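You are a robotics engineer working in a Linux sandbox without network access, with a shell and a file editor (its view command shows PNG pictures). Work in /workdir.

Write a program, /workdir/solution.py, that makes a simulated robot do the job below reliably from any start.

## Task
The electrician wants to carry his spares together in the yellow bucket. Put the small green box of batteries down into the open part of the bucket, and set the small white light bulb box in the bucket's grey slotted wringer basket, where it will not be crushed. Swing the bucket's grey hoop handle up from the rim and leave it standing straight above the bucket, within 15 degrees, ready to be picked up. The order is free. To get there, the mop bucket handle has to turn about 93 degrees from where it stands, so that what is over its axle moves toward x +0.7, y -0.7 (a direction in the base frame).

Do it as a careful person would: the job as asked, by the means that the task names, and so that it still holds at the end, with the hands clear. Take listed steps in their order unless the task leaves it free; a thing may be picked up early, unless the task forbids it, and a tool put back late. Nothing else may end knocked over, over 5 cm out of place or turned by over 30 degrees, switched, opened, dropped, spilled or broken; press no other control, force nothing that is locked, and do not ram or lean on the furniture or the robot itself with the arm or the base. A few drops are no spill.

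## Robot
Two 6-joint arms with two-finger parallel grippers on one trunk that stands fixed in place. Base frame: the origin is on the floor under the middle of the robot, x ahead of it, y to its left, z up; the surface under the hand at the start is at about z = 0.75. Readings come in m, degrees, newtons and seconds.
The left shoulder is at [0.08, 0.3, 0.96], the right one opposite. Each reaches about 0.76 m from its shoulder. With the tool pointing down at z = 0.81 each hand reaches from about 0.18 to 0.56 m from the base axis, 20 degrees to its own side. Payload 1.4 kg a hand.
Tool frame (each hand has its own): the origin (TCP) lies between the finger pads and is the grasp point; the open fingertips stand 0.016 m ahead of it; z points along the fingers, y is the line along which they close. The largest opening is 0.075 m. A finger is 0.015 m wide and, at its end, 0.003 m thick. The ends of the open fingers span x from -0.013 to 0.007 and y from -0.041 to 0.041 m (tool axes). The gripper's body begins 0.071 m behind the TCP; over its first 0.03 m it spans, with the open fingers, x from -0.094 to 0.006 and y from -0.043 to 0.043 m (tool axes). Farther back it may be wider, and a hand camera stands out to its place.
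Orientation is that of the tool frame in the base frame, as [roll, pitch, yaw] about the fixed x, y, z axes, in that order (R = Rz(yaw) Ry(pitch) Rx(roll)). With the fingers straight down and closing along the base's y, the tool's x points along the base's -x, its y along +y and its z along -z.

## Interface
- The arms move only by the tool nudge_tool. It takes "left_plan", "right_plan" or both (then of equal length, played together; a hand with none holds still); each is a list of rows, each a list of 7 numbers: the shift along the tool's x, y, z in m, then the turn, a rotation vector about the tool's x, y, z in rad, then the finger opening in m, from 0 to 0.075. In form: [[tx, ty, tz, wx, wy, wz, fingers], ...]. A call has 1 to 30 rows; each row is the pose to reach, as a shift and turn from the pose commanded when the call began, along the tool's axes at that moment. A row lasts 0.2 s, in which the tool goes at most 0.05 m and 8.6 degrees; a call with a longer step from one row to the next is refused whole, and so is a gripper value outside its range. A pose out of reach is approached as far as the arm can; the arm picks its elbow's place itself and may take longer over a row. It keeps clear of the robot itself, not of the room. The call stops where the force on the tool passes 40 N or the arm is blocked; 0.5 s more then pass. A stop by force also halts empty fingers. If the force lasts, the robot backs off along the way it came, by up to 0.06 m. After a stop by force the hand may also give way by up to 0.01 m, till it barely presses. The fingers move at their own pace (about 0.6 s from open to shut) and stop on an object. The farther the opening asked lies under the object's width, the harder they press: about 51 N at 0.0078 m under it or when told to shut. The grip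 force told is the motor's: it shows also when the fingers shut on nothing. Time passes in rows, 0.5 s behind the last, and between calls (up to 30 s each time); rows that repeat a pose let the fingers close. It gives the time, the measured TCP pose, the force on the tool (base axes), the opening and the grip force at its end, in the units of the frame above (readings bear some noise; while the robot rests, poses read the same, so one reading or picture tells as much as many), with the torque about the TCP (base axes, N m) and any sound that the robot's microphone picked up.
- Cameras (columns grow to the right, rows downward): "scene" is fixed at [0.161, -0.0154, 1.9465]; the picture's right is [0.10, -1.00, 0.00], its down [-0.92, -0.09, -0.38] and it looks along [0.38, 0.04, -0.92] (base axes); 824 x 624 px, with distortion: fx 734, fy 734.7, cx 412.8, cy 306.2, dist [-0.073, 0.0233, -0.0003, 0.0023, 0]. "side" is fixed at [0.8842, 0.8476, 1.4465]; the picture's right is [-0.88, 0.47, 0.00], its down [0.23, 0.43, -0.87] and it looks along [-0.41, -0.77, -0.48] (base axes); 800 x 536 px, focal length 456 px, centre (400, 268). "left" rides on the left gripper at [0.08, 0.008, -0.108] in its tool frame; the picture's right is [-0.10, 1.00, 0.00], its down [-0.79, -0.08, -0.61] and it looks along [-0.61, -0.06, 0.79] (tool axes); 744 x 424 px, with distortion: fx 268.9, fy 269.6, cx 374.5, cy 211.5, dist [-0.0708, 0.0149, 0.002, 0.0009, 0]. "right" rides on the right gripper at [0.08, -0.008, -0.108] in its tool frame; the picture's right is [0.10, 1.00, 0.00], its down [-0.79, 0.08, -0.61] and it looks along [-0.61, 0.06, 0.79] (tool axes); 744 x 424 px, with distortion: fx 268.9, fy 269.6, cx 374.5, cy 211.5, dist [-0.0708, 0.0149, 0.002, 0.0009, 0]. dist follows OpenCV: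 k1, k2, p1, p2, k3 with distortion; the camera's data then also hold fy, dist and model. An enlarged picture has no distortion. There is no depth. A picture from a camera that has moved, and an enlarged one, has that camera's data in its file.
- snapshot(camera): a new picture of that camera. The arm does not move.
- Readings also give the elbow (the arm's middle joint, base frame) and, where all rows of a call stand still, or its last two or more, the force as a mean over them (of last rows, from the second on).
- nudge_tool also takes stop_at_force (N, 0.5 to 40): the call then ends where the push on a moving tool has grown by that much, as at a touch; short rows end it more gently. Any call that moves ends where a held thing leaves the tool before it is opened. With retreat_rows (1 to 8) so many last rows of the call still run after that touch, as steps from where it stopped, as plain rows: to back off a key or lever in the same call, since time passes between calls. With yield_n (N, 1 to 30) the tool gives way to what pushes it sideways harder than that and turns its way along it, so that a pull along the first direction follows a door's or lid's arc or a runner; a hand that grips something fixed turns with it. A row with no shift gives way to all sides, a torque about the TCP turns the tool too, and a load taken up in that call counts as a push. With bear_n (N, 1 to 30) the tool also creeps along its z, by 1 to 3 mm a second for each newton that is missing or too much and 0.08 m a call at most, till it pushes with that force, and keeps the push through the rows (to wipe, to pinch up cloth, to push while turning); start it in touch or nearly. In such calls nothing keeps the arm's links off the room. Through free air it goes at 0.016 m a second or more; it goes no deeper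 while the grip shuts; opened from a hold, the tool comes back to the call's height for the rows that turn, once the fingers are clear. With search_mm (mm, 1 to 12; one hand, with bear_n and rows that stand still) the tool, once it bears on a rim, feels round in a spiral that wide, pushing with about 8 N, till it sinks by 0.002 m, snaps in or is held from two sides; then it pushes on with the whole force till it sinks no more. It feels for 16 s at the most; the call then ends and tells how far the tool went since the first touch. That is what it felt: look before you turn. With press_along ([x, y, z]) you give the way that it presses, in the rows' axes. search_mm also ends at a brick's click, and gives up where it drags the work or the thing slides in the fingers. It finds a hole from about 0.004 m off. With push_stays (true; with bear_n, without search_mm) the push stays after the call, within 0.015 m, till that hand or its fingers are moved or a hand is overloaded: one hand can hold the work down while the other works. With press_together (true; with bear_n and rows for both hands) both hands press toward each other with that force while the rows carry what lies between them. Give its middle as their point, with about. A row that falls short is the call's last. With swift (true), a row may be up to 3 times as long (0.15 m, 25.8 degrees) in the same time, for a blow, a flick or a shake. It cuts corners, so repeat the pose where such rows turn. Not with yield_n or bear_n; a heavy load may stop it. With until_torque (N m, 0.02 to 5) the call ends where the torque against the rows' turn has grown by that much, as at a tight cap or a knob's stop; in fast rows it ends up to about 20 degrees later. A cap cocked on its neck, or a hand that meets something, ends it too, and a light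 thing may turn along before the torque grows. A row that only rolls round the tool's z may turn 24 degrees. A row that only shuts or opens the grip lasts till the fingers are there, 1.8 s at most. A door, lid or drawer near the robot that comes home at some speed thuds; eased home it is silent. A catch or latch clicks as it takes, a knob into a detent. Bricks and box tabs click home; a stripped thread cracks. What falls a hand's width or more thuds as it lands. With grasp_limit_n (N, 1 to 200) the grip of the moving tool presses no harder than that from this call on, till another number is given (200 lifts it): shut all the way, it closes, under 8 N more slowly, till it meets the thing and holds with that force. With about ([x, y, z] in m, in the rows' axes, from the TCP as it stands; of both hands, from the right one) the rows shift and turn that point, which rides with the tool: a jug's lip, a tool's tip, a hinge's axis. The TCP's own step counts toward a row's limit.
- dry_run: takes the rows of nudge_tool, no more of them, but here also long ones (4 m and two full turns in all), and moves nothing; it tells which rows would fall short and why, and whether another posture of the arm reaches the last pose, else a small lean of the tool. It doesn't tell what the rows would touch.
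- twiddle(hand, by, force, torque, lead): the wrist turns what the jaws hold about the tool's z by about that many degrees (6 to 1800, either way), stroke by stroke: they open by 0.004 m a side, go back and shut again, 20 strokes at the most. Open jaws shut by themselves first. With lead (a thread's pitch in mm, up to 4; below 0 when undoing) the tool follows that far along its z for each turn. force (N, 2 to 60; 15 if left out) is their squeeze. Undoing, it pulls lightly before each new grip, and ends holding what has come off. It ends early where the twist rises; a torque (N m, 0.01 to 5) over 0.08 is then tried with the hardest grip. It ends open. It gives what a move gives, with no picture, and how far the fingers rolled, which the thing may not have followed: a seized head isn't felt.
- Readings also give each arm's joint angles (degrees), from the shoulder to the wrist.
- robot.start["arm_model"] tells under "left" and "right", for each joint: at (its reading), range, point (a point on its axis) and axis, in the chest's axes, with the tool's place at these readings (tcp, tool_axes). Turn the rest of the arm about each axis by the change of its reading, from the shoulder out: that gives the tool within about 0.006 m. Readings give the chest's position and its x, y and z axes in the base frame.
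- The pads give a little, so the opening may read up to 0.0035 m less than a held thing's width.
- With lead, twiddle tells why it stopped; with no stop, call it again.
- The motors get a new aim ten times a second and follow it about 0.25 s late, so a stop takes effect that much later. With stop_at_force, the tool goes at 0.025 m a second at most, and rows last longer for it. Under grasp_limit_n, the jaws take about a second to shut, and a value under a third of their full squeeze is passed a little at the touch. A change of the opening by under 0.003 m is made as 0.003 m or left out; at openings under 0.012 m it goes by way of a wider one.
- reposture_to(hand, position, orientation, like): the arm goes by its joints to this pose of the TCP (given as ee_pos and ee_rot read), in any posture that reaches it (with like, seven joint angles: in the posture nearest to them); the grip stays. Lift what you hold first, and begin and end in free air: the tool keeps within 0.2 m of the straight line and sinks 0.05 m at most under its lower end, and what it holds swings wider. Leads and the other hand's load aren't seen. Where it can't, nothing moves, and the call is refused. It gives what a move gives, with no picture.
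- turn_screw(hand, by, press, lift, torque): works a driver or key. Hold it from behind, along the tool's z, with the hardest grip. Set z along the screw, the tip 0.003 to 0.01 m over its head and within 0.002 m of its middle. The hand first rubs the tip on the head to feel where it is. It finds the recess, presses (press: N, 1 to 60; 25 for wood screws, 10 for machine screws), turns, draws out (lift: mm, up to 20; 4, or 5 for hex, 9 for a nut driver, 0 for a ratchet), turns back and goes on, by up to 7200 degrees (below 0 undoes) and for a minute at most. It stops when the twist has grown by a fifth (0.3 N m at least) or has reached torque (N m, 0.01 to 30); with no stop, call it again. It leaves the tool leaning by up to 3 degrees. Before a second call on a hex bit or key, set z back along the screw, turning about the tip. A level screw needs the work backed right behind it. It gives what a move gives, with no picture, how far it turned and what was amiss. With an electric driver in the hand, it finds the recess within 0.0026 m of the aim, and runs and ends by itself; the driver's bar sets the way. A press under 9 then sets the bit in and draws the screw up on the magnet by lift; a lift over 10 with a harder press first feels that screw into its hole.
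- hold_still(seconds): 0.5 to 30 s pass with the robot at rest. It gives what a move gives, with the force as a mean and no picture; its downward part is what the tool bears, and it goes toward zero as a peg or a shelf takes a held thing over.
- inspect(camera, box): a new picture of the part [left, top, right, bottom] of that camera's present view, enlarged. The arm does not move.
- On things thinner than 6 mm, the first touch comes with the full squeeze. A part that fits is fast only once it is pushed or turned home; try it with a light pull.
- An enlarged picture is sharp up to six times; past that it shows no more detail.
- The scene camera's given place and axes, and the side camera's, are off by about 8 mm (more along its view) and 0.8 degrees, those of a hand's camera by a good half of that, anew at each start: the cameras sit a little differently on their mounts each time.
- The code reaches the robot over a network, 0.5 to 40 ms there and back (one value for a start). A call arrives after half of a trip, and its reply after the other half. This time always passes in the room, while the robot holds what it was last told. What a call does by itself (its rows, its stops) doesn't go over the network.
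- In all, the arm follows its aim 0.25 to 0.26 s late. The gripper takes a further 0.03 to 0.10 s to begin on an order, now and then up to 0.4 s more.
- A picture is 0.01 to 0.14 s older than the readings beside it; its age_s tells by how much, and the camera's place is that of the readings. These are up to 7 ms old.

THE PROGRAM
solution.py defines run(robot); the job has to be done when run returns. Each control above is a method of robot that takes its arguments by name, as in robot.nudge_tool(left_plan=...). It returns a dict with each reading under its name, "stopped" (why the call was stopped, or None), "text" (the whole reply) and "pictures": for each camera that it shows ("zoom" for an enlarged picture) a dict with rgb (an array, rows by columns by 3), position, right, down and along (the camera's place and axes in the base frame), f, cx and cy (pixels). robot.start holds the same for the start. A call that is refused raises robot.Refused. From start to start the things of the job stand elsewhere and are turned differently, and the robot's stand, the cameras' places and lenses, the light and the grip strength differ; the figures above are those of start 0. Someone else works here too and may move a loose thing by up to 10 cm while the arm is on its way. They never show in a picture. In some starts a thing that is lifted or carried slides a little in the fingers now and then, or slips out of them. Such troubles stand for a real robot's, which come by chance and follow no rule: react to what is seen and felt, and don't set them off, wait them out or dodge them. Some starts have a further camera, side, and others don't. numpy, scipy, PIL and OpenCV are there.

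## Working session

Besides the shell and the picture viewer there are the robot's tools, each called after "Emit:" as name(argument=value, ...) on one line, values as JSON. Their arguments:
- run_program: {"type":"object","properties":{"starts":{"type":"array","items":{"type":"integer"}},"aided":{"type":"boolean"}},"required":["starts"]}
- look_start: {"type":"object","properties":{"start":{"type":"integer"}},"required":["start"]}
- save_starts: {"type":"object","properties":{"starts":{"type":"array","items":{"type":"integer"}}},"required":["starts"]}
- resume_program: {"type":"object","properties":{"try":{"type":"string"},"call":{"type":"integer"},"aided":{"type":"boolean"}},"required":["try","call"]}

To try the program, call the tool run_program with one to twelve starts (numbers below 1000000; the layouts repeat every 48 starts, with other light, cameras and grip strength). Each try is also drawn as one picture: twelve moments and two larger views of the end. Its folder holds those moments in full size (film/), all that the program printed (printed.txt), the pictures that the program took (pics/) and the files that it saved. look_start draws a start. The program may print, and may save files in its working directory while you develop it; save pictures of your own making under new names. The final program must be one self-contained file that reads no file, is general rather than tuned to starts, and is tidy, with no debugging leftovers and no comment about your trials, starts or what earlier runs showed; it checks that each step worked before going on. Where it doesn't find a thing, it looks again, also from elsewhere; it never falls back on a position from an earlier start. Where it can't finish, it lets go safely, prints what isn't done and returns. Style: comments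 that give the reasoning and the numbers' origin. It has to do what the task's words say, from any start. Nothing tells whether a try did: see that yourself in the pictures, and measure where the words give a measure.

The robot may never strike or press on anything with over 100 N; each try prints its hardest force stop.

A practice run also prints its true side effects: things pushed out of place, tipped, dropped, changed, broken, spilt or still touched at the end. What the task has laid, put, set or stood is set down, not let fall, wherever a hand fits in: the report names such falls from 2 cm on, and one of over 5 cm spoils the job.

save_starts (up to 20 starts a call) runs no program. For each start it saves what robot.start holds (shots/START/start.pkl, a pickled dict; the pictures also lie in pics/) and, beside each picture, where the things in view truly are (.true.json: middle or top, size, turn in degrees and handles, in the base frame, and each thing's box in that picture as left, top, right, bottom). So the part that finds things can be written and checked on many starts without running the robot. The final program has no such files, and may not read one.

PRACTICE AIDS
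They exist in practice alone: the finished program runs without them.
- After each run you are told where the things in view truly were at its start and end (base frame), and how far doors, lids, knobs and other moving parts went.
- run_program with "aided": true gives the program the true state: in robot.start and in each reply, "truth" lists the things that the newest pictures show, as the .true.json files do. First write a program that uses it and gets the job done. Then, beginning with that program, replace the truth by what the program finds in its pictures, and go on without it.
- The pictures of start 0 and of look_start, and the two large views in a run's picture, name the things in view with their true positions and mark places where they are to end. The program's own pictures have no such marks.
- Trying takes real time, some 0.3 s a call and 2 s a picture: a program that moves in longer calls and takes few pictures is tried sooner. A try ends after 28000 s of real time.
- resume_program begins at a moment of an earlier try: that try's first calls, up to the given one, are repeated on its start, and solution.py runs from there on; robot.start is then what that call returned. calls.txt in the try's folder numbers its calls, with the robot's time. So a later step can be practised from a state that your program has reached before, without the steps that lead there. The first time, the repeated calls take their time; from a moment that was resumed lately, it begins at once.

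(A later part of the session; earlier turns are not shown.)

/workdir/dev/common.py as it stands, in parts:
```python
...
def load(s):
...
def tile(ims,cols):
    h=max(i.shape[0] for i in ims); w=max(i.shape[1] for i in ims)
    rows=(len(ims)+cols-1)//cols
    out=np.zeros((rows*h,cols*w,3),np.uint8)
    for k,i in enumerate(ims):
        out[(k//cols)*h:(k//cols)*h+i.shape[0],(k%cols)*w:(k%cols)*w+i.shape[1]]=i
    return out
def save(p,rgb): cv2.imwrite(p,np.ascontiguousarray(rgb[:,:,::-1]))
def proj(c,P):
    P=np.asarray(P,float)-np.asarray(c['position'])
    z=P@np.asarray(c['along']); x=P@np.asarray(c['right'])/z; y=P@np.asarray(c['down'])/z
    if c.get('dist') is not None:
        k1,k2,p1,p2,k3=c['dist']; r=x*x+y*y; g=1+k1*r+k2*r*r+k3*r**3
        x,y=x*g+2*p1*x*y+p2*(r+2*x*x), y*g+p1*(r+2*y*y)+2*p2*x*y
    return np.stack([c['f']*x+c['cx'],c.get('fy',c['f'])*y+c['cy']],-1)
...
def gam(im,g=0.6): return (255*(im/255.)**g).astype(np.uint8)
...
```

Emit:
run_program(starts=[22,18], aided=true)

```text
start 22: the program ran to its end; ended at 60 s after 59 calls; force stops 0; side effects: mop bucket was pushed out of place; mop bucket is still touched; mop bucket/bail is still touched; picture: runs/011_start22/film.png
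truly, at the start (base frame, m): battery box middle [0.721, 0.327, 0.78], turned -52.0 degrees; mop bucket middle [0.542, -0.059, 0.895], turned -135.0 degrees; bulb box middle [0.278, -0.186, 0.8], turned 45.0 degrees; mop bucket top [0.496, -0.105, 0.907], turned -135.0 degrees; mop bucket handle middle [0.476, 0.006, 0.991], turned to 93.0 degrees (shut 93.0, open -93.0); tea flask middle [0.473, -0.279, 0.862], turned 53.0 degrees; flask cap middle [0.473, -0.279, 0.966], turned 53.0 degrees; checked napkin middle [0.314, -0.47, 0.75], its own corners [[0.367, -0.604, 0.751], [0.446, -0.423, 0.751], [0.264, -0.342, 0.751], [0.185, -0.523, 0.751]], 100% lying open; mug middle [0.585, -0.531, 0.796], turned 83.0 degrees; snag list pad middle [0.786, 0.136, 0.753], turned 137.0 degrees
truly, at the end (base frame, m): battery box middle [0.721, 0.327, 0.78], turned -52.0 degrees; mop bucket middle [0.565, -0.083, 0.918], turned -133.0 degrees; bulb box middle [0.549, -0.182, 0.972], turned 22.0 degrees; mop bucket top [0.523, -0.133, 0.929], turned -133.0 degrees; mop bucket handle middle [0.519, -0.041, 1.047], turned to 84.8 degrees (shut 93.0, open -93.0); flask cap middle [0.473, -0.279, 0.966], turned 53.0 degrees; tea flask middle [0.473, -0.279, 0.862], turned 53.0 degrees; checked napkin middle [0.314, -0.47, 0.75], its own corners [[0.367, -0.604, 0.751], [0.446, -0.423, 0.751], [0.264, -0.342, 0.751], [0.185, -0.523, 0.751]], 100% lying open; seeded roll middle [0.683, -0.065, 0.775]; mug middle [0.585, -0.531, 0.796], turned 83.0 degrees
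truly, parts that move: mop bucket handle turns from 93 (shut) to -93 (open) degrees: 93 at the start, 84.8 to 93 on the way, 84.8 at the end
[ 0.4522 -0.1255  1.021 ] err [ 0.7 -0.6 -4.3] rot [-0.4  0.6  0.1] F [-1.1, -0.8, -3.2] w 0.0695 0.0 q [24.  20.1 73.  59.7 90.  -0.2]  
joint t 42.5 p [ 0.4472 -0.1272  1.1578] err [-0.  -0.4 -1.3] rot [-0.2  0.2  0.1] F [-2.1, -2.1, -4.1] w 0.0695 0.2 q [24.1 20.3 43.2 76.7 90.  -0.2]  
SHOT bulb6 ([0.542, -0.059, 0.895], -135.0, 0) 93.0 [0.476, -0.111, 0.957]
joint t 44.3 p [ 0.3993 -0.3569  1.0677] err [4.5 2.1 0.2] rot [-0.2  0.3  0. ] F [3.5, -1.1, 3.7] w 0.0695 0.2 q [-9.2 -8.8 98.9 50.3 90.7  0.4]  
joint t 47.2 p [0.3913 0.0908 0.9925] err [4.  2.5 2.5] rot [ 0.3 -0.3  0.6] F [4.4, -1.0, -1.0] w 0.04 0.0 q [ 16.8   5.7 159.4 -72.9  67.4  88.8]  
settle t 47.9 p [0.3856 0.0878 0.9905] err [2.3 2.  2.9] rot [ 0.1 -0.5  0.4] F [-1.4, 2.0, 0.4] w 0.04 0.1 q [ 17.4   6.4 160.4 -74.9  67.3  89.3]  
SHOT hoop0 ([0.542, -0.059, 0.895], -135.0, 0) 93.0 [0.476, -0.111, 0.957]
line t 49.8 p [0.4295 0.0493 0.9884] err [-1.5  1.6  3.4] rot [-0.1 -0.9 -0.1] F [-3.0, 1.6, 2.0] w 0.04 0.1 q [ 21.8  16.4 147.8 -72.7  71.2  89.4]  
SHOT hoop1 ([0.542, -0.059, 0.895], -135.0, 0) 93.0 [0.476, -0.111, 0.957]
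grip t 52.7 p [0.4317 0.0477 1.0022] err [ 0.7 -0.  17.2] rot [-2.3 -2.6 -0.3] F [-1.6, 1.3, 2.1] w 0.0085 14.9 q [ 21.9  16.4 147.  -74.9  71.   90.9]  
SHOT hoop2 ([0.542, -0.059, 0.895], -135.0, 0) 93.0 [0.476, -0.111, 0.957]
hoop t 54.4 p [0.4384 0.0379 1.0191] err [ -3.6   2.6 -41.5] rot [4.  5.7 0.3] F [0.1, 1.3, -7.9] w 0.0088 16.4 q [ 23.7   5.1 140.  -45.8  74.1  88.1]  
SHOT hoop93 ([0.545, -0.064, 0.9], -134.0, 2) 92.4 [0.482, -0.118, 0.962]
hoop t 56.1 p [0.4748 0.002  1.0689] err [ -4.4   3.9 -47.1] rot [4.7 6.8 0. ] F [-5.2, 3.4, -5.3] w 0.0079 11.9 q [ 26.6   7.8 121.9 -29.2  76.8  88.4]  
SHOT hoop62 ([0.564, -0.084, 0.917], -134.0, 14) 89.5 [0.509, -0.146, 0.979]
hoop t 57.9 p [ 0.5305 -0.049   1.1025] err [ -0.8   5.  -34. ] rot [3.4 5.2 0.6] F [-9.7, 7.1, -3.6] w 0.0092 18.7 q [ 29.5  20.3  99.8 -21.8  80.1  89.3]  
SHOT hoop31 ([0.596, -0.113, 0.93], -137.0, 27) 90.9 [0.58, -0.219, 0.969]
grip t 58.8 p [ 0.5321 -0.0519  1.1185] err [  0.8   2.1 -18. ] rot [1.9 2.7 0.4] F [-1.4, 2.1, -1.1] w 0.0401 0.3 q [ 29.7  20.4  98.8 -23.8  80.1  89.4]  
line t 60.1 p [ 0.474  -0.0062  1.099 ] err [  3.9  -3.6 -40.2] rot [3.7 5.7 0.9] F [5.7, -3.1, -3.6] w 0.0403 1.5 q [ 28.1   5.8 118.2 -25.1  79.   89.1]  
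SHOT end ([0.565, -0.083, 0.918], -133.0, 14) 84.8 [0.549, -0.182, 0.972]
SHOT end2 ([0.565, -0.083, 0.918], -133.0, 14) 84.8 [0.549, -0.182, 0.972]

start 18: the program ran to its end; ended at 63 s after 59 calls; force stops 0; side effects: mop bucket was pushed out of place; mop bucket is still touched; mop bucket/bail is still touched; picture: runs/011_start18/film.png
truly, at the start (base frame, m): battery box middle [0.758, 0.288, 0.78], turned -49.0 degrees; mop bucket middle [0.648, -0.024, 0.895], turned -135.0 degrees; bulb box middle [0.384, -0.151, 0.8], turned 45.0 degrees; mop bucket top [0.602, -0.07, 0.907], turned -135.0 degrees; mop bucket handle middle [0.582, 0.042, 0.991], turned to 93.0 degrees (shut 93.0, open -93.0); checked napkin middle [0.42, -0.435, 0.75], its own corners [[0.473, -0.568, 0.751], [0.552, -0.388, 0.751], [0.371, -0.307, 0.751], [0.291, -0.488, 0.751]], 100% lying open; tea flask middle [0.58, -0.244, 0.862], turned 53.0 degrees; flask cap middle [0.58, -0.244, 0.966], turned 53.0 degrees; mug middle [0.691, -0.496, 0.796], turned 83.0 degrees
truly, at the end (base frame, m): battery box middle [0.758, 0.288, 0.78], turned -49.0 degrees; mop bucket middle [0.672, -0.051, 0.914], turned -128.0 degrees; bulb box middle [0.655, -0.135, 0.97], turned 25.0 degrees; mop bucket top [0.633, -0.104, 0.926], turned -128.0 degrees; mop bucket handle middle [0.618, -0.009, 1.04], turned to 84.6 degrees (shut 93.0, open -93.0); flask cap middle [0.58, -0.244, 0.966], turned 53.0 degrees; tea flask middle [0.58, -0.244, 0.862], turned 53.0 degrees; checked napkin middle [0.42, -0.435, 0.75], its own corners [[0.473, -0.568, 0.751], [0.552, -0.388, 0.751], [0.371, -0.307, 0.751], [0.291, -0.488, 0.751]], 100% lying open; seeded roll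 middle [0.793, -0.028, 0.775]; mug middle [0.691, -0.496, 0.796], turned 83.0 degrees
truly, parts that move: mop bucket handle turns from 93 (shut) to -93 (open) degrees: 93 at the start, 84.6 to 93 on the way, 84.6 at the end
-0.0899  1.0175] err [ 3.4  1.4 -4. ] rot [0.1 0.1 0.1] F [3.3, 2.1, 1.0] w 0.0702 0.2 q [22.9 34.8 56.7 48.5 89.7 -0.1]  
joint t 44.3 p [ 0.5487 -0.0915  1.1441] err [  2.6   2.2 -10.3] rot [-0.3  1.   0.1] F [-5.0, -3.2, -6.2] w 0.0702 0.1 q [23.1 30.3 40.9 55.8 90.   0.2]  
SHOT bulb6 ([0.648, -0.024, 0.895], -135.0, 0) 93.0 [0.593, -0.084, 0.957]
joint t 46.5 p [ 0.3957 -0.359   1.0674] err [ 0.9  0.  -0.1] rot [-0.1  0.4  0.6] F [0.5, 0.5, 0.9] w 0.0702 0.1 q [-10.   -9.4  99.4  50.5  89.7  -0.5]  
joint t 49.7 p [0.4974 0.1271 0.995 ] err [4.1 3.8 5. ] rot [ 0.4 -0.5  0.6] F [2.0, 1.7, 3.3] w 0.04 0.0 q [  5.7  20.9 136.3 -64.9  56.4  88.1]  
settle t 50.5 p [0.4917 0.1223 0.9889] err [2.5 2.8 3.8] rot [ 0.3 -0.5  0.5] F [-2.9, 0.3, 2.4] w 0.04 0.0 q [  6.3  21.9 137.4 -67.   56.2  88.9]  
SHOT hoop0 ([0.648, -0.024, 0.895], -135.0, 0) 93.0 [0.593, -0.084, 0.957]
line t 52.5 p [0.5353 0.0845 0.9877] err [-1.5  2.6  3.6] rot [ 0.2 -1.  -0.1] F [-6.9, 2.1, 3.3] w 0.04 0.2 q [ 11.1  29.7 124.6 -62.6  60.4  89. ]  
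SHOT hoop1 ([0.648, -0.024, 0.895], -135.0, 0) 93.0 [0.593, -0.084, 0.957]
grip t 55.5 p [0.5373 0.0838 0.9946] err [ 0.5  1.9 10.5] rot [-0.5 -2.3 -0.2] F [-1.2, 1.1, 0.6] w 0.0081 18.5 q [ 11.1  30.  124.  -64.   60.3  89.5]  
SHOT hoop2 ([0.648, -0.024, 0.895], -135.0, 0) 92.6 [0.593, -0.084, 0.957]
hoop t 57.4 p [0.5481 0.0729 1.0231] err [  0.3   3.4 -36.6] rot [2.8 4.1 0.2] F [1.0, 0.3, -7.6] w 0.0084 19.4 q [ 12.7  23.1 117.2 -42.6  63.1  87. ]  
SHOT hoop93 ([0.655, -0.03, 0.901], -135.0, 3) 88.8 [0.603, -0.093, 0.963]
hoop t 59.2 p [0.5822 0.0348 1.0681] err [ -2.8   2.5 -47. ] rot [ 4.   6.5 -0.2] F [-7.7, 2.2, -5.0] w 0.0084 18.4 q [ 16.4  25.8  98.7 -24.1  66.5  86.9]  
SHOT hoop62 ([0.673, -0.05, 0.918], -131.0, 14) 87.3 [0.635, -0.122, 0.98]
hoop t 61.0 p [ 0.6338 -0.0182  1.1026] err [ -3.3   1.6 -33. ] rot [ 3.3  4.4 -1.1] F [-10.7, 5.5, -4.7] w 0.0096 25.4 q [ 20.3  39.   71.7 -12.7  69.3  87.5]  
SHOT hoop31 ([0.702, -0.078, 0.929], -131.0, 26) 85.9 [0.697, -0.185, 0.971]
grip t 62.0 p [ 0.6354 -0.0183  1.1139] err [ -1.7   1.5 -21.7] rot [ 2.2  3.2 -0.8] F [-4.7, 2.3, -2.1] w 0.0397 0.6 q [ 20.3  39.   70.8 -13.5  69.5  88.2]  
line t 63.3 p [0.579  0.0296 1.0817] err [  3.1  -2.  -56.6] rot [3.6 8.3 0.3] F [9.8, -3.7, -4.1] w 0.0397 1.4 q [ 17.3  24.3  96.8 -19.6  67.7  88.2]  
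SHOT end ([0.672, -0.051, 0.914], -128.0, 12) 84.6 [0.655, -0.135, 0.97]
SHOT end2 ([0.672, -0.051, 0.914], -128.0, 12) 84.6 [0.654, -0.134, 0.97]
```

```bash
ls -la --time-style=full-iso /workdir/runs/*/ | head -80
```

```text
/workdir/runs/004_start0/:
total 9220
drwxr-xr-x  2 agent agent    4096 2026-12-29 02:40:43.913150156 +0000 .
drwxr-xr-x 11 agent agent    4096 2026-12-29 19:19:47.315341039 +0000 ..
-rw-r--r--  1 agent agent     168 1970-01-01 00:00:00.000000000 +0000 calls.txt
-rw-r--r--  1 agent agent  907405 1970-01-01 00:00:00.000000000 +0000 film.png
-rw-r--r--  1 agent agent    5553 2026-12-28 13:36:30.755773957 +0000 printed.txt
-rw-r--r--  1 agent agent    1065 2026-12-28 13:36:23.088338370 +0000 solution.py
-rw-r--r--  1 agent agent 8503999 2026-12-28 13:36:27.025877307 +0000 z.pkl

/workdir/runs/005_start0/:
total 9728
drwxr-xr-x  2 agent agent    4096 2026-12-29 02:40:45.985150232 +0000 .
drwxr-xr-x 11 agent agent    4096 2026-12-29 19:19:47.315341039 +0000 ..
-rw-r--r--  1 agent agent     299 1970-01-01 00:00:00.000000000 +0000 calls.txt
-rw-r--r--  1 agent agent  992958 1970-01-01 00:00:00.000000000 +0000 film.png
-rw-r--r--  1 agent agent     551 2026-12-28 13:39:52.224436616 +0000 printed.txt
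-rw-r--r--  1 agent agent    1414 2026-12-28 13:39:36.854475793 +0000 solution.py
-rw-r--r--  1 agent agent 8942382 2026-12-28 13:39:55.100196621 +0000 z.pkl

/workdir/runs/006_start41/:
total 20
drwxr-xr-x  2 agent agent 4096 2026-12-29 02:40:45.969150231 +0000 .
drwxr-xr-x 11 agent agent 4096 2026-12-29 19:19:47.315341039 +0000 ..
-rw-r--r--  1 agent agent 1057 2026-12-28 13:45:11.099798833 +0000 printed.txt
-rw-r--r--  1 agent agent 4639 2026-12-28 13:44:42.074186225 +0000 solution.py

/workdir/runs/007_start41/:
total 28
drwxr-xr-x  4 agent agent 4096 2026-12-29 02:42:53.777154903 +0000 .
drwxr-xr-x 11 agent agent 4096 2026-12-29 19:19:47.315341039 +0000 ..
drwxr-xr-x  2 agent agent 4096 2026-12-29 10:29:33.746178279 +0000 .link
drwxr-xr-x  2 agent agent 4096 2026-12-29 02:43:14.570782890 +0000 pics
-rw-r--r--  1 agent agent 1061 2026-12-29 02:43:30.505597230 +0000 printed.txt
-rw-r--r--  1 agent agent 4639 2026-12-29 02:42:53.453609909 +0000 solution.py

/workdir/runs/008_start44/:
total 28
drwxr-xr-x  4 agent agent 4096 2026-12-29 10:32:17.542184265 +0000 .
drwxr-xr-x 11 agent agent 4096 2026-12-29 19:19:47.315341039 +0000 ..
drwxr-xr-x  2 agent agent 4096 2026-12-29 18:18:57.491207641 +0000 .link
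drwxr-xr-x  2 agent agent 4096 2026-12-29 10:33:02.125815931 +0000 pics
-rw-r--r--  1 agent agent 1044 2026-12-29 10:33:20.212632833 +0000 printed.txt
-rw-r--r--  1 agent agent 4639 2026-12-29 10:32:17.212656998 +0000 solution.py

/workdir/runs/009_start41/:
total 1192
drwxr-xr-x  4 agent agent    4096 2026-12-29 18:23:07.099216764 +0000 .
drwxr-xr-x 11 agent agent    4096 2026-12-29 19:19:47.315341039 +0000 ..
-rw-r--r--  1 agent agent     411 1970-01-01 00:00:00.000000000 +0000 calls.txt
drwxr-xr-x  2 agent agent    4096 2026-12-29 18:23:07.079216763 +0000 film
-rw-r--r--  1 agent agent 1186419 1970-01-01 00:00:00.000000000 +0000 film.png
drwxr-xr-x  2 agent agent    4096 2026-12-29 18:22:49.769528286 +0000 pics
-rw-r--r--  1 agent agent    1968 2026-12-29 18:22:48.720232959 +0000 printed.txt
-rw-r--r--  1 agent agent    4694 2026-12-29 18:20:57.863872526 +0000 solution.py

/workdir/runs/010_start0/:
total 16548
drwxr-xr-x  4 agent agent    4096 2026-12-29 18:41:41.243257485 +0000 .
drwxr-xr-x 11 agent agent    4096 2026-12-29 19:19:47.315341039 +0000 ..
-rw-r--r--  1 agent agent    1235 1970-01-01 00:00:00.000000000 +0000 calls.txt
drwxr-xr-x  2 agent agent    4096 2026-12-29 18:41:41.231257485 +0000 film
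-rw-r--r--  1 agent agent 1407927 1970-01-01 00:00:00.000000000 +0000 film.png
drwxr-xr-x  2 agent agent    4096 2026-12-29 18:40:13.838820295 +0000 pics
-rw-r--r--  1 agent agent    8922 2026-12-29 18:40:14.099254300 +0000 printed.txt
-rw-r--r--  1 agent agent 1548749 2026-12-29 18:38:24.755914207 +0000 shot_a.pkl
-rw-r--r--  1 agent agent 1548451 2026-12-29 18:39:49.310175727 +0000 shot_b.pkl
-rw-r--r--  1 agent agent 1548699 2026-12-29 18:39:18.862934902 +0000 shot_deep.pkl
-rw-r--r--  1 agent agent  952460 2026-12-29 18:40:13.854993414 +0000 shot_grip114.pkl
-rw-r--r--  1 agent agent  953544 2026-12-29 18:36:25.947286138 +0000 shot_grip45.pkl
-rw-r--r--  1 agent agent  952288 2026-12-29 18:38:44.573374785 +0000 shot_in0.pkl
-rw-r--r--  1 agent agent  952543 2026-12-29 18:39:13.019706180 +0000 shot_in12.pkl
-rw-r--r--  1 agent agent  952538 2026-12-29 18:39:17.303489685 +0000 shot_in14.pkl
-rw-r--r--  1 agent agent  952286 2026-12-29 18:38:51.145380614 +0000 shot_in3.pkl
-rw-r--r--  1 agent agent  952540 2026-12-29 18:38:56.999251482 +0000 shot_in6.pkl
-rw-r--r--  1 agent agent  952544 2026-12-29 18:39:04.613499501 +0000 shot_in9.pkl
-rw-r--r--  1 agent agent  952591 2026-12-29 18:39:56.485453209 +0000 shot_pre114.pkl
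-rw-r--r--  1 agent agent  952542 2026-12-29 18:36:10.891255846 +0000 shot_pre45.pkl
-rw-r--r--  1 agent agent 1292218 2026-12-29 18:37:38.070617059 +0000 shot_swung45.pkl
-rw-r--r--  1 agent agent    7619 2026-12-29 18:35:54.476984764 +0000 solution.py
```

View /workdir/runs/011_start18/film.png

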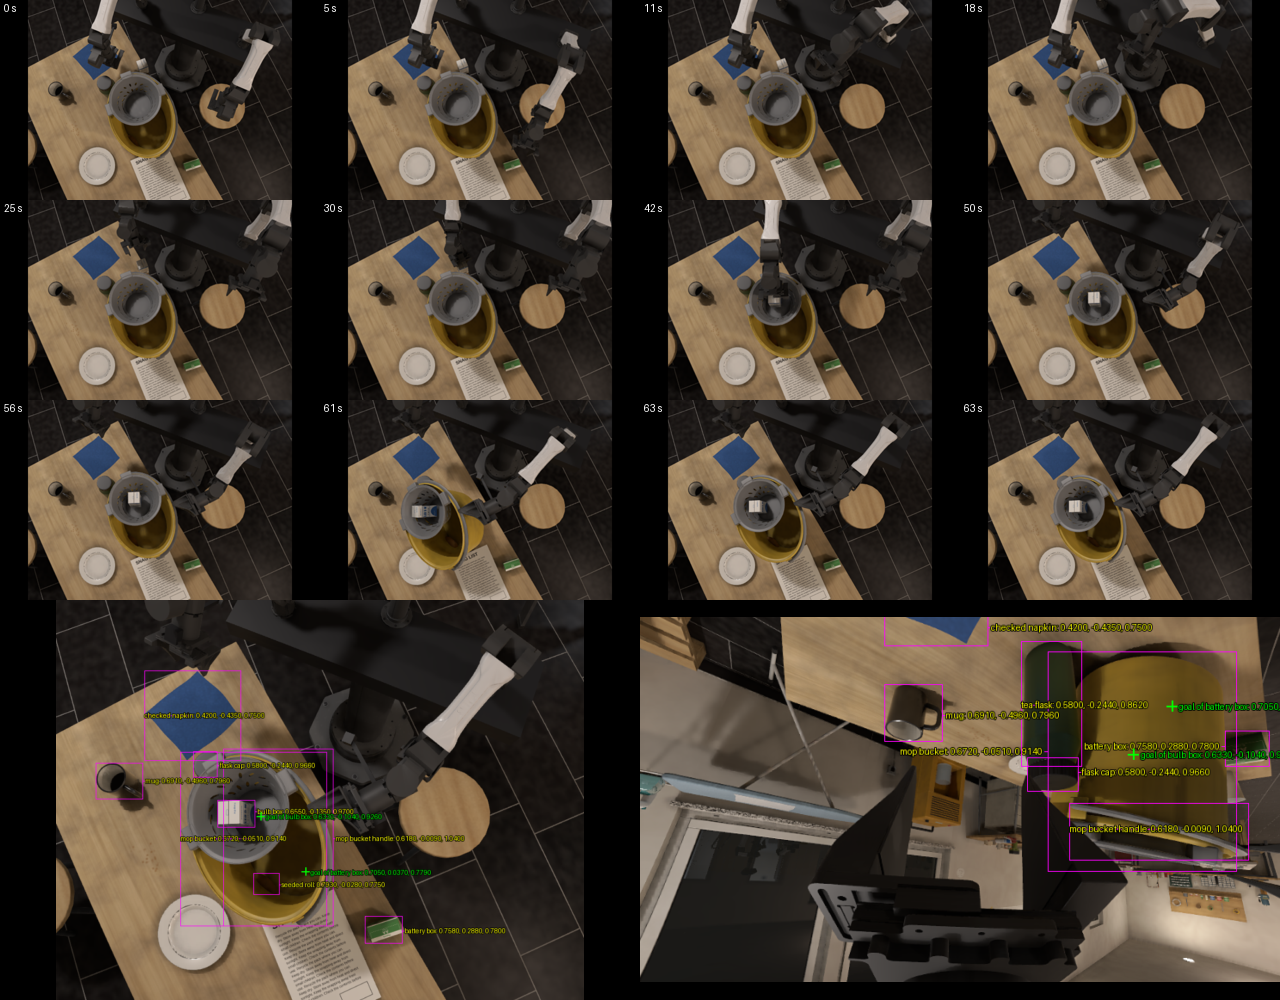

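```bash
cd /workdir/dev && cat > t3.py <<'E'
from common import *
ims=[]
for s in (22,18):
    for t in ('hoop1','hoop2','hoop93','hoop62','hoop31','end'):
        a,r=pickle.load(open(f'../runs/011_start{s}/shot_{t}.pkl','rb')); k,c=list(r['pictures'].items())[0]
        if k=='side':
            u,v=proj(c,a['left_ee_pos']).astype(int); im=c['rgb'][max(0,v-60):v+60,max(0,u-90):u+90]; im=cv2.resize(im,(600,400),interpolation=cv2.INTER_CUBIC)
        else: im=cv2.resize(c['rgb'],(600,342))
        ims.append(gam(im,.7))
save('a.png',tile(ims,3))
E
python3 t3.py; cut -c1-210 ../runs/011_start18/printed.txt | head -48
```

```text
joint t 1.5 p [0.3988 0.2999 0.9783] err [ 0.6  0.2 -6.7] rot [0.  0.9 0.1] F [1.9, -0.9, -1.3] w 0.0751 0.0 q [ 0.3 25.5 73.8 81.3 90.4 -0.3]  
joint t 4.3 p [0.6371 0.2923 0.9037] err [-0.9  2.2  3.7] rot [0.2 0.1 0.3] F [-7.8, -0.3, -0.3] w 0.0751 0.1 q [ 0.8 40.8 75.5 18.8 90.2 -0.1]  
SHOT bat0 ([0.648, -0.024, 0.895], -135.0, 0) 93.0 [0.384, -0.151, 0.8]
joint t 5.5 p [0.6786 0.2906 0.8593] err [0.6 1.2 9.3] rot [ 0.1 -0.6  0.2] F [0.8, 0.6, 1.9] w 0.0751 0.0 q [  0.9  46.7  87.  -14.3  90.1   0. ]  
SHOT bat1 ([0.648, -0.024, 0.895], -135.0, 0) 93.0 [0.384, -0.151, 0.8]
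joint t 8.7 p [0.4988 0.3008 1.1168] err [ 3.2  0.8 -3.7] rot [ 0.1  0.3 -0.1] F [3.8, -1.5, 1.7] w 0.0751 0.0 q [-0.1 10.6 70.  54.6 89.9 -0.2]  
joint t 10.6 p [0.4623 0.083  1.174 ] err [-0.9  2.2  3. ] rot [-0.3 -0.3 -0. ] F [-3.3, 3.2, -3.8] w 0.0751 0.0 q [28.3 25.1 35.2 73.7 89.7 -0.1]  
SHOT v0 ([0.648, -0.024, 0.895], -135.0, 0) 93.0 [0.384, -0.151, 0.8]
joint t 12.4 p [0.4651 0.0538 1.1708] err [ 0.5 -1.  -2.2] rot [ 0.3  0.  -0.4] F [5.8, -2.3, 6.2] w 0.0751 0.0 q [27.5 26.6 35.4 73.4 90.  44.5]  
SHOT v1 ([0.648, -0.024, 0.895], -135.0, 0) 93.0 [0.384, -0.151, 0.8]
joint t 13.4 p [0.4898 0.0997 1.1728] err [-0.7  3.5  3. ] rot [ 0.5 -0.6  0.3] F [-2.0, -0.2, -0.7] w 0.0751 0.0 q [14.7 28.6 34.9 73.4 70.5 44.6]  
SHOT v2 ([0.648, -0.024, 0.895], -135.0, 0) 93.0 [0.384, -0.151, 0.8]
joint t 15.2 p [0.5135 0.0839 1.1588] err [ 0.9 -0.5 -5.8] rot [ 0.7  0.3 -0.1] F [10.0, -1.6, 7.3] w 0.0751 0.1 q [13.8 24.9 50.4 62.8 68.5 84.6]  
SHOT v3 ([0.648, -0.024, 0.895], -135.0, 0) 93.0 [0.384, -0.151, 0.8]
joint t 18.2 p [0.4346 0.03   1.1624] err [ 1.2 -1.  -4.4] rot [-0.1  0.3  0.1] F [5.1, -4.5, 6.3] w 0.0751 0.0 q [ 41.   26.2  36.8  73.5 109.8  20.3]  
SHOT v4 ([0.648, -0.024, 0.895], -135.0, 0) 93.0 [0.384, -0.151, 0.8]
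joint t 20.2 p [0.4574 0.2983 1.154 ] err [ 0.4 -1.7 -3.1] rot [0.1 0.7 0.4] F [3.9, -0.7, 3.1] w 0.0751 0.1 q [ 0.5  0.4 74.9 55.3 90.7  0.4]  
tilt 38
line t 21.8 p [ 0.3658 -0.2986  0.9788] err [-2.8  0.3 -5.6] rot [-0.   0.8 -0. ] F [1.1, -0.1, -1.9] w 0.0751 0.0 q [ 0.4 17.6 84.6 78.3 90.2 -0.2]  
joint t 24.6 p [ 0.3548 -0.183   0.9351] err [ 1.1 -1.7 -0.3] rot [-0.3  0.6 -0.7] F [4.0, 0.1, -2.1] w 0.0751 0.0 q [ 15.8 -10.3 128.9  27.6  73.  -23.2]  
SHOT bulb0 ([0.648, -0.024, 0.895], -135.0, 0) 93.0 [0.384, -0.151, 0.8]
line t 25.8 p [ 0.3551 -0.1827  0.8792] err [ 1.4 -1.4  3.8] rot [-0.1 -0.4 -0.5] F [1.0, -0.7, 2.0] w 0.0751 0.1 q [ 15.9  -5.6 139.   11.8  73.  -23.4]  
settle t 26.5 p [ 0.3532 -0.1819  0.8744] err [ 0.8 -2.1  2.8] rot [-0.  -0.3 -0.5] F [0.3, 0.7, 1.4] w 0.0751 0.1 q [ 15.9  -4.9 139.6  11.1  72.5 -23.7]  
SHOT bulb1 ([0.648, -0.024, 0.895], -135.0, 0) 93.0 [0.384, -0.151, 0.8]
line t 28.1 p [ 0.3722 -0.159   0.833 ] err [-2.5 -1.6 -0.2] rot [0.2 0.3 0.1] F [-5.5, -1.5, 1.4] w 0.0751 0.2 q [ 19.    7.3 138.7  -0.4  73.5 -21.4]  
SHOT bulb2 ([0.648, -0.024, 0.895], -135.0, 0) 93.0 [0.384, -0.151, 0.8]
grip t 30.5 p [ 0.3743 -0.1582  0.8332] err [-0.4 -0.8 -0. ] rot [-0.   0.1 -0.1] F [-1.2, -0.8, -0.1] w 0.0493 7.9 q [ 19.2   7.5 138.3  -0.4  74.  -21.1]  
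line t 32.0 p [ 0.3666 -0.1687  0.9295] err [-1.8 -2.1 -6.5] rot [-0.6  1.1 -0.5] F [0.3, 0.9, -3.8] w 0.0493 7.6 q [ 17.9  -5.7 125.9  26.5  73.7 -22.1]  
joint t 34.4 p [ 0.3649 -0.1681  1.1658] err [-3.5 -1.5 -0.2] rot [-0.1  0.1  0.3] F [0.6, -1.7, 1.1] w 0.0493 7.7 q [ 18.1   3.3  60.7  81.4  73.7 -22.1]  
SHOT bulb3 ([0.648, -0.024, 0.895], -135.0, 0) 93.0 [0.378, -0.161, 1.132]
joint t 36.6 p [ 0.5717 -0.0834  1.1649] err [-2.7 -1.7 -0.1] rot [-0.4  0.6  0.4] F [-9.7, -4.6, -8.7] w 0.0493 7.1 q [22.8 33.2 35.6 51.9 89.6 -0.4]  
SHOT bulb4 ([0.648, -0.024, 0.895], -135.0, 0) 93.0 [0.598, -0.081, 1.135]
joint t 37.9 p [ 0.5753 -0.0819  1.0875] err [ 0.9 -0.2  2.5] rot [ 0.  -0.1  0.1] F [7.4, 3.3, 5.2] w 0.0493 7.8 q [22.9 38.9 37.6 55.4 89.9 -0.1]  
joint t 39.2 p [ 0.5751 -0.0818  1.0313] err [ 0.7 -0.1  6.3] rot [ 0.2 -0.5  0.1] F [8.1, 3.4, 4.2] w 0.0493 7.6 q [22.9 43.3 39.5 56.7 90.  -0.1]  
SHOT bulb5 ([0.648, -0.024, 0.895], -135.0, 0) 93.0 [0.592, -0.083, 0.995]
line t 40.9 p [ 0.5756 -0.0814  0.9931] err [1.2 0.3 3.1] rot [ 0.2 -0.2 -0. ] F [6.0, 2.4, 3.7] w 0.0493 7.5 q [22.9 40.  54.1 45.6 89.9  0.1]  
grip t 41.8 p [ 0.5753 -0.0816  0.9926] err [0.9 0.1 2.6] rot [ 0.2 -0.1 -0.1] F [-1.1, -2.0, -0.9] w 0.0702 0.0 q [22.9 40.  54.2 45.6 89.9  0.1]  
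line t 42.8 p [ 0.5552 -0.0899  1.0175] err [ 3.4  1.4 -4. ] rot [0.1 0.1 0.1] F [3.3, 2.1, 1.0] w 0.0702 0.2 q [22.9 34.8 56.7 48.5 89.7 -0.1]  
joint t 44.3 p [ 0.5487 -0.0915  1.1441] err [  2.6   2.2 -10.3] rot [-0.3  1.   0.1] F [-5.0, -3.2, -6.2] w 0.0702 0.1 q [23.1 30.3 40.9 55.8 90.   0.2]  
SHOT bulb6 ([0.648, -0.024, 0.895], -135.0, 0) 93.0 [0.593, -0.084, 0.957]
joint t 46.5 p [ 0.3957 -0.359   1.0674] err [ 0.9  0.  -0.1] rot [-0.1  0.4  0.6] F [0.5, 0.5, 0.9] w 0.0702 0.1 q [-10.   -9.4  99.4  50.5  89.7  -0.5]  
joint t 49.7 p [0.4974 0.1271 0.995 ] err [4.1 3.8 5. ] rot [ 0.4 -0.5  0.6] F [2.0, 1.7, 3.3] w 0.04 0.0 q [  5.7  20.9 136.3 -64.9  56.4  88.1]  
settle t 50.5 p [0.4917 0.1223 0.9889] err [2.5 2.8 3.8] rot [ 0.3 -0.5  0.5] F [-2.9, 0.3, 2.4] w 0.04 0.0 q [  6.3  21.9 137.4 -67.   56.2  88.9]  
SHOT hoop0 ([0.648, -0.024, 0.895], -135.0, 0) 93.0 [0.593, -0.084, 0.957]
line t 52.5 p [0.5353 0.0845 0.9877] err [-1.5  2.6  3.6] rot [ 0.2 -1.  -0.1] F [-6.9, 2.1, 3.3] w 0.04 0.2 q [ 11.1  29.7 124.6 -62.6  60.4  89. ]  
SHOT hoop1 ([0.648, -0.024, 0.895], -135.0, 0) 93.0 [0.593, -0.084, 0.957]
grip t 55.5 p [0.5373 0.0838 0.9946] err [ 0.5  1.9 10.5] rot [-0.5 -2.3 -0.2] F [-1.2, 1.1, 0.6] w 0.0081 18.5 q [ 11.1  30.  124.  -64.   60.3  89.5]  
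SHOT hoop2 ([0.648, -0.024, 0.895], -135.0, 0) 92.6 [0.593, -0.084, 0.957]
```

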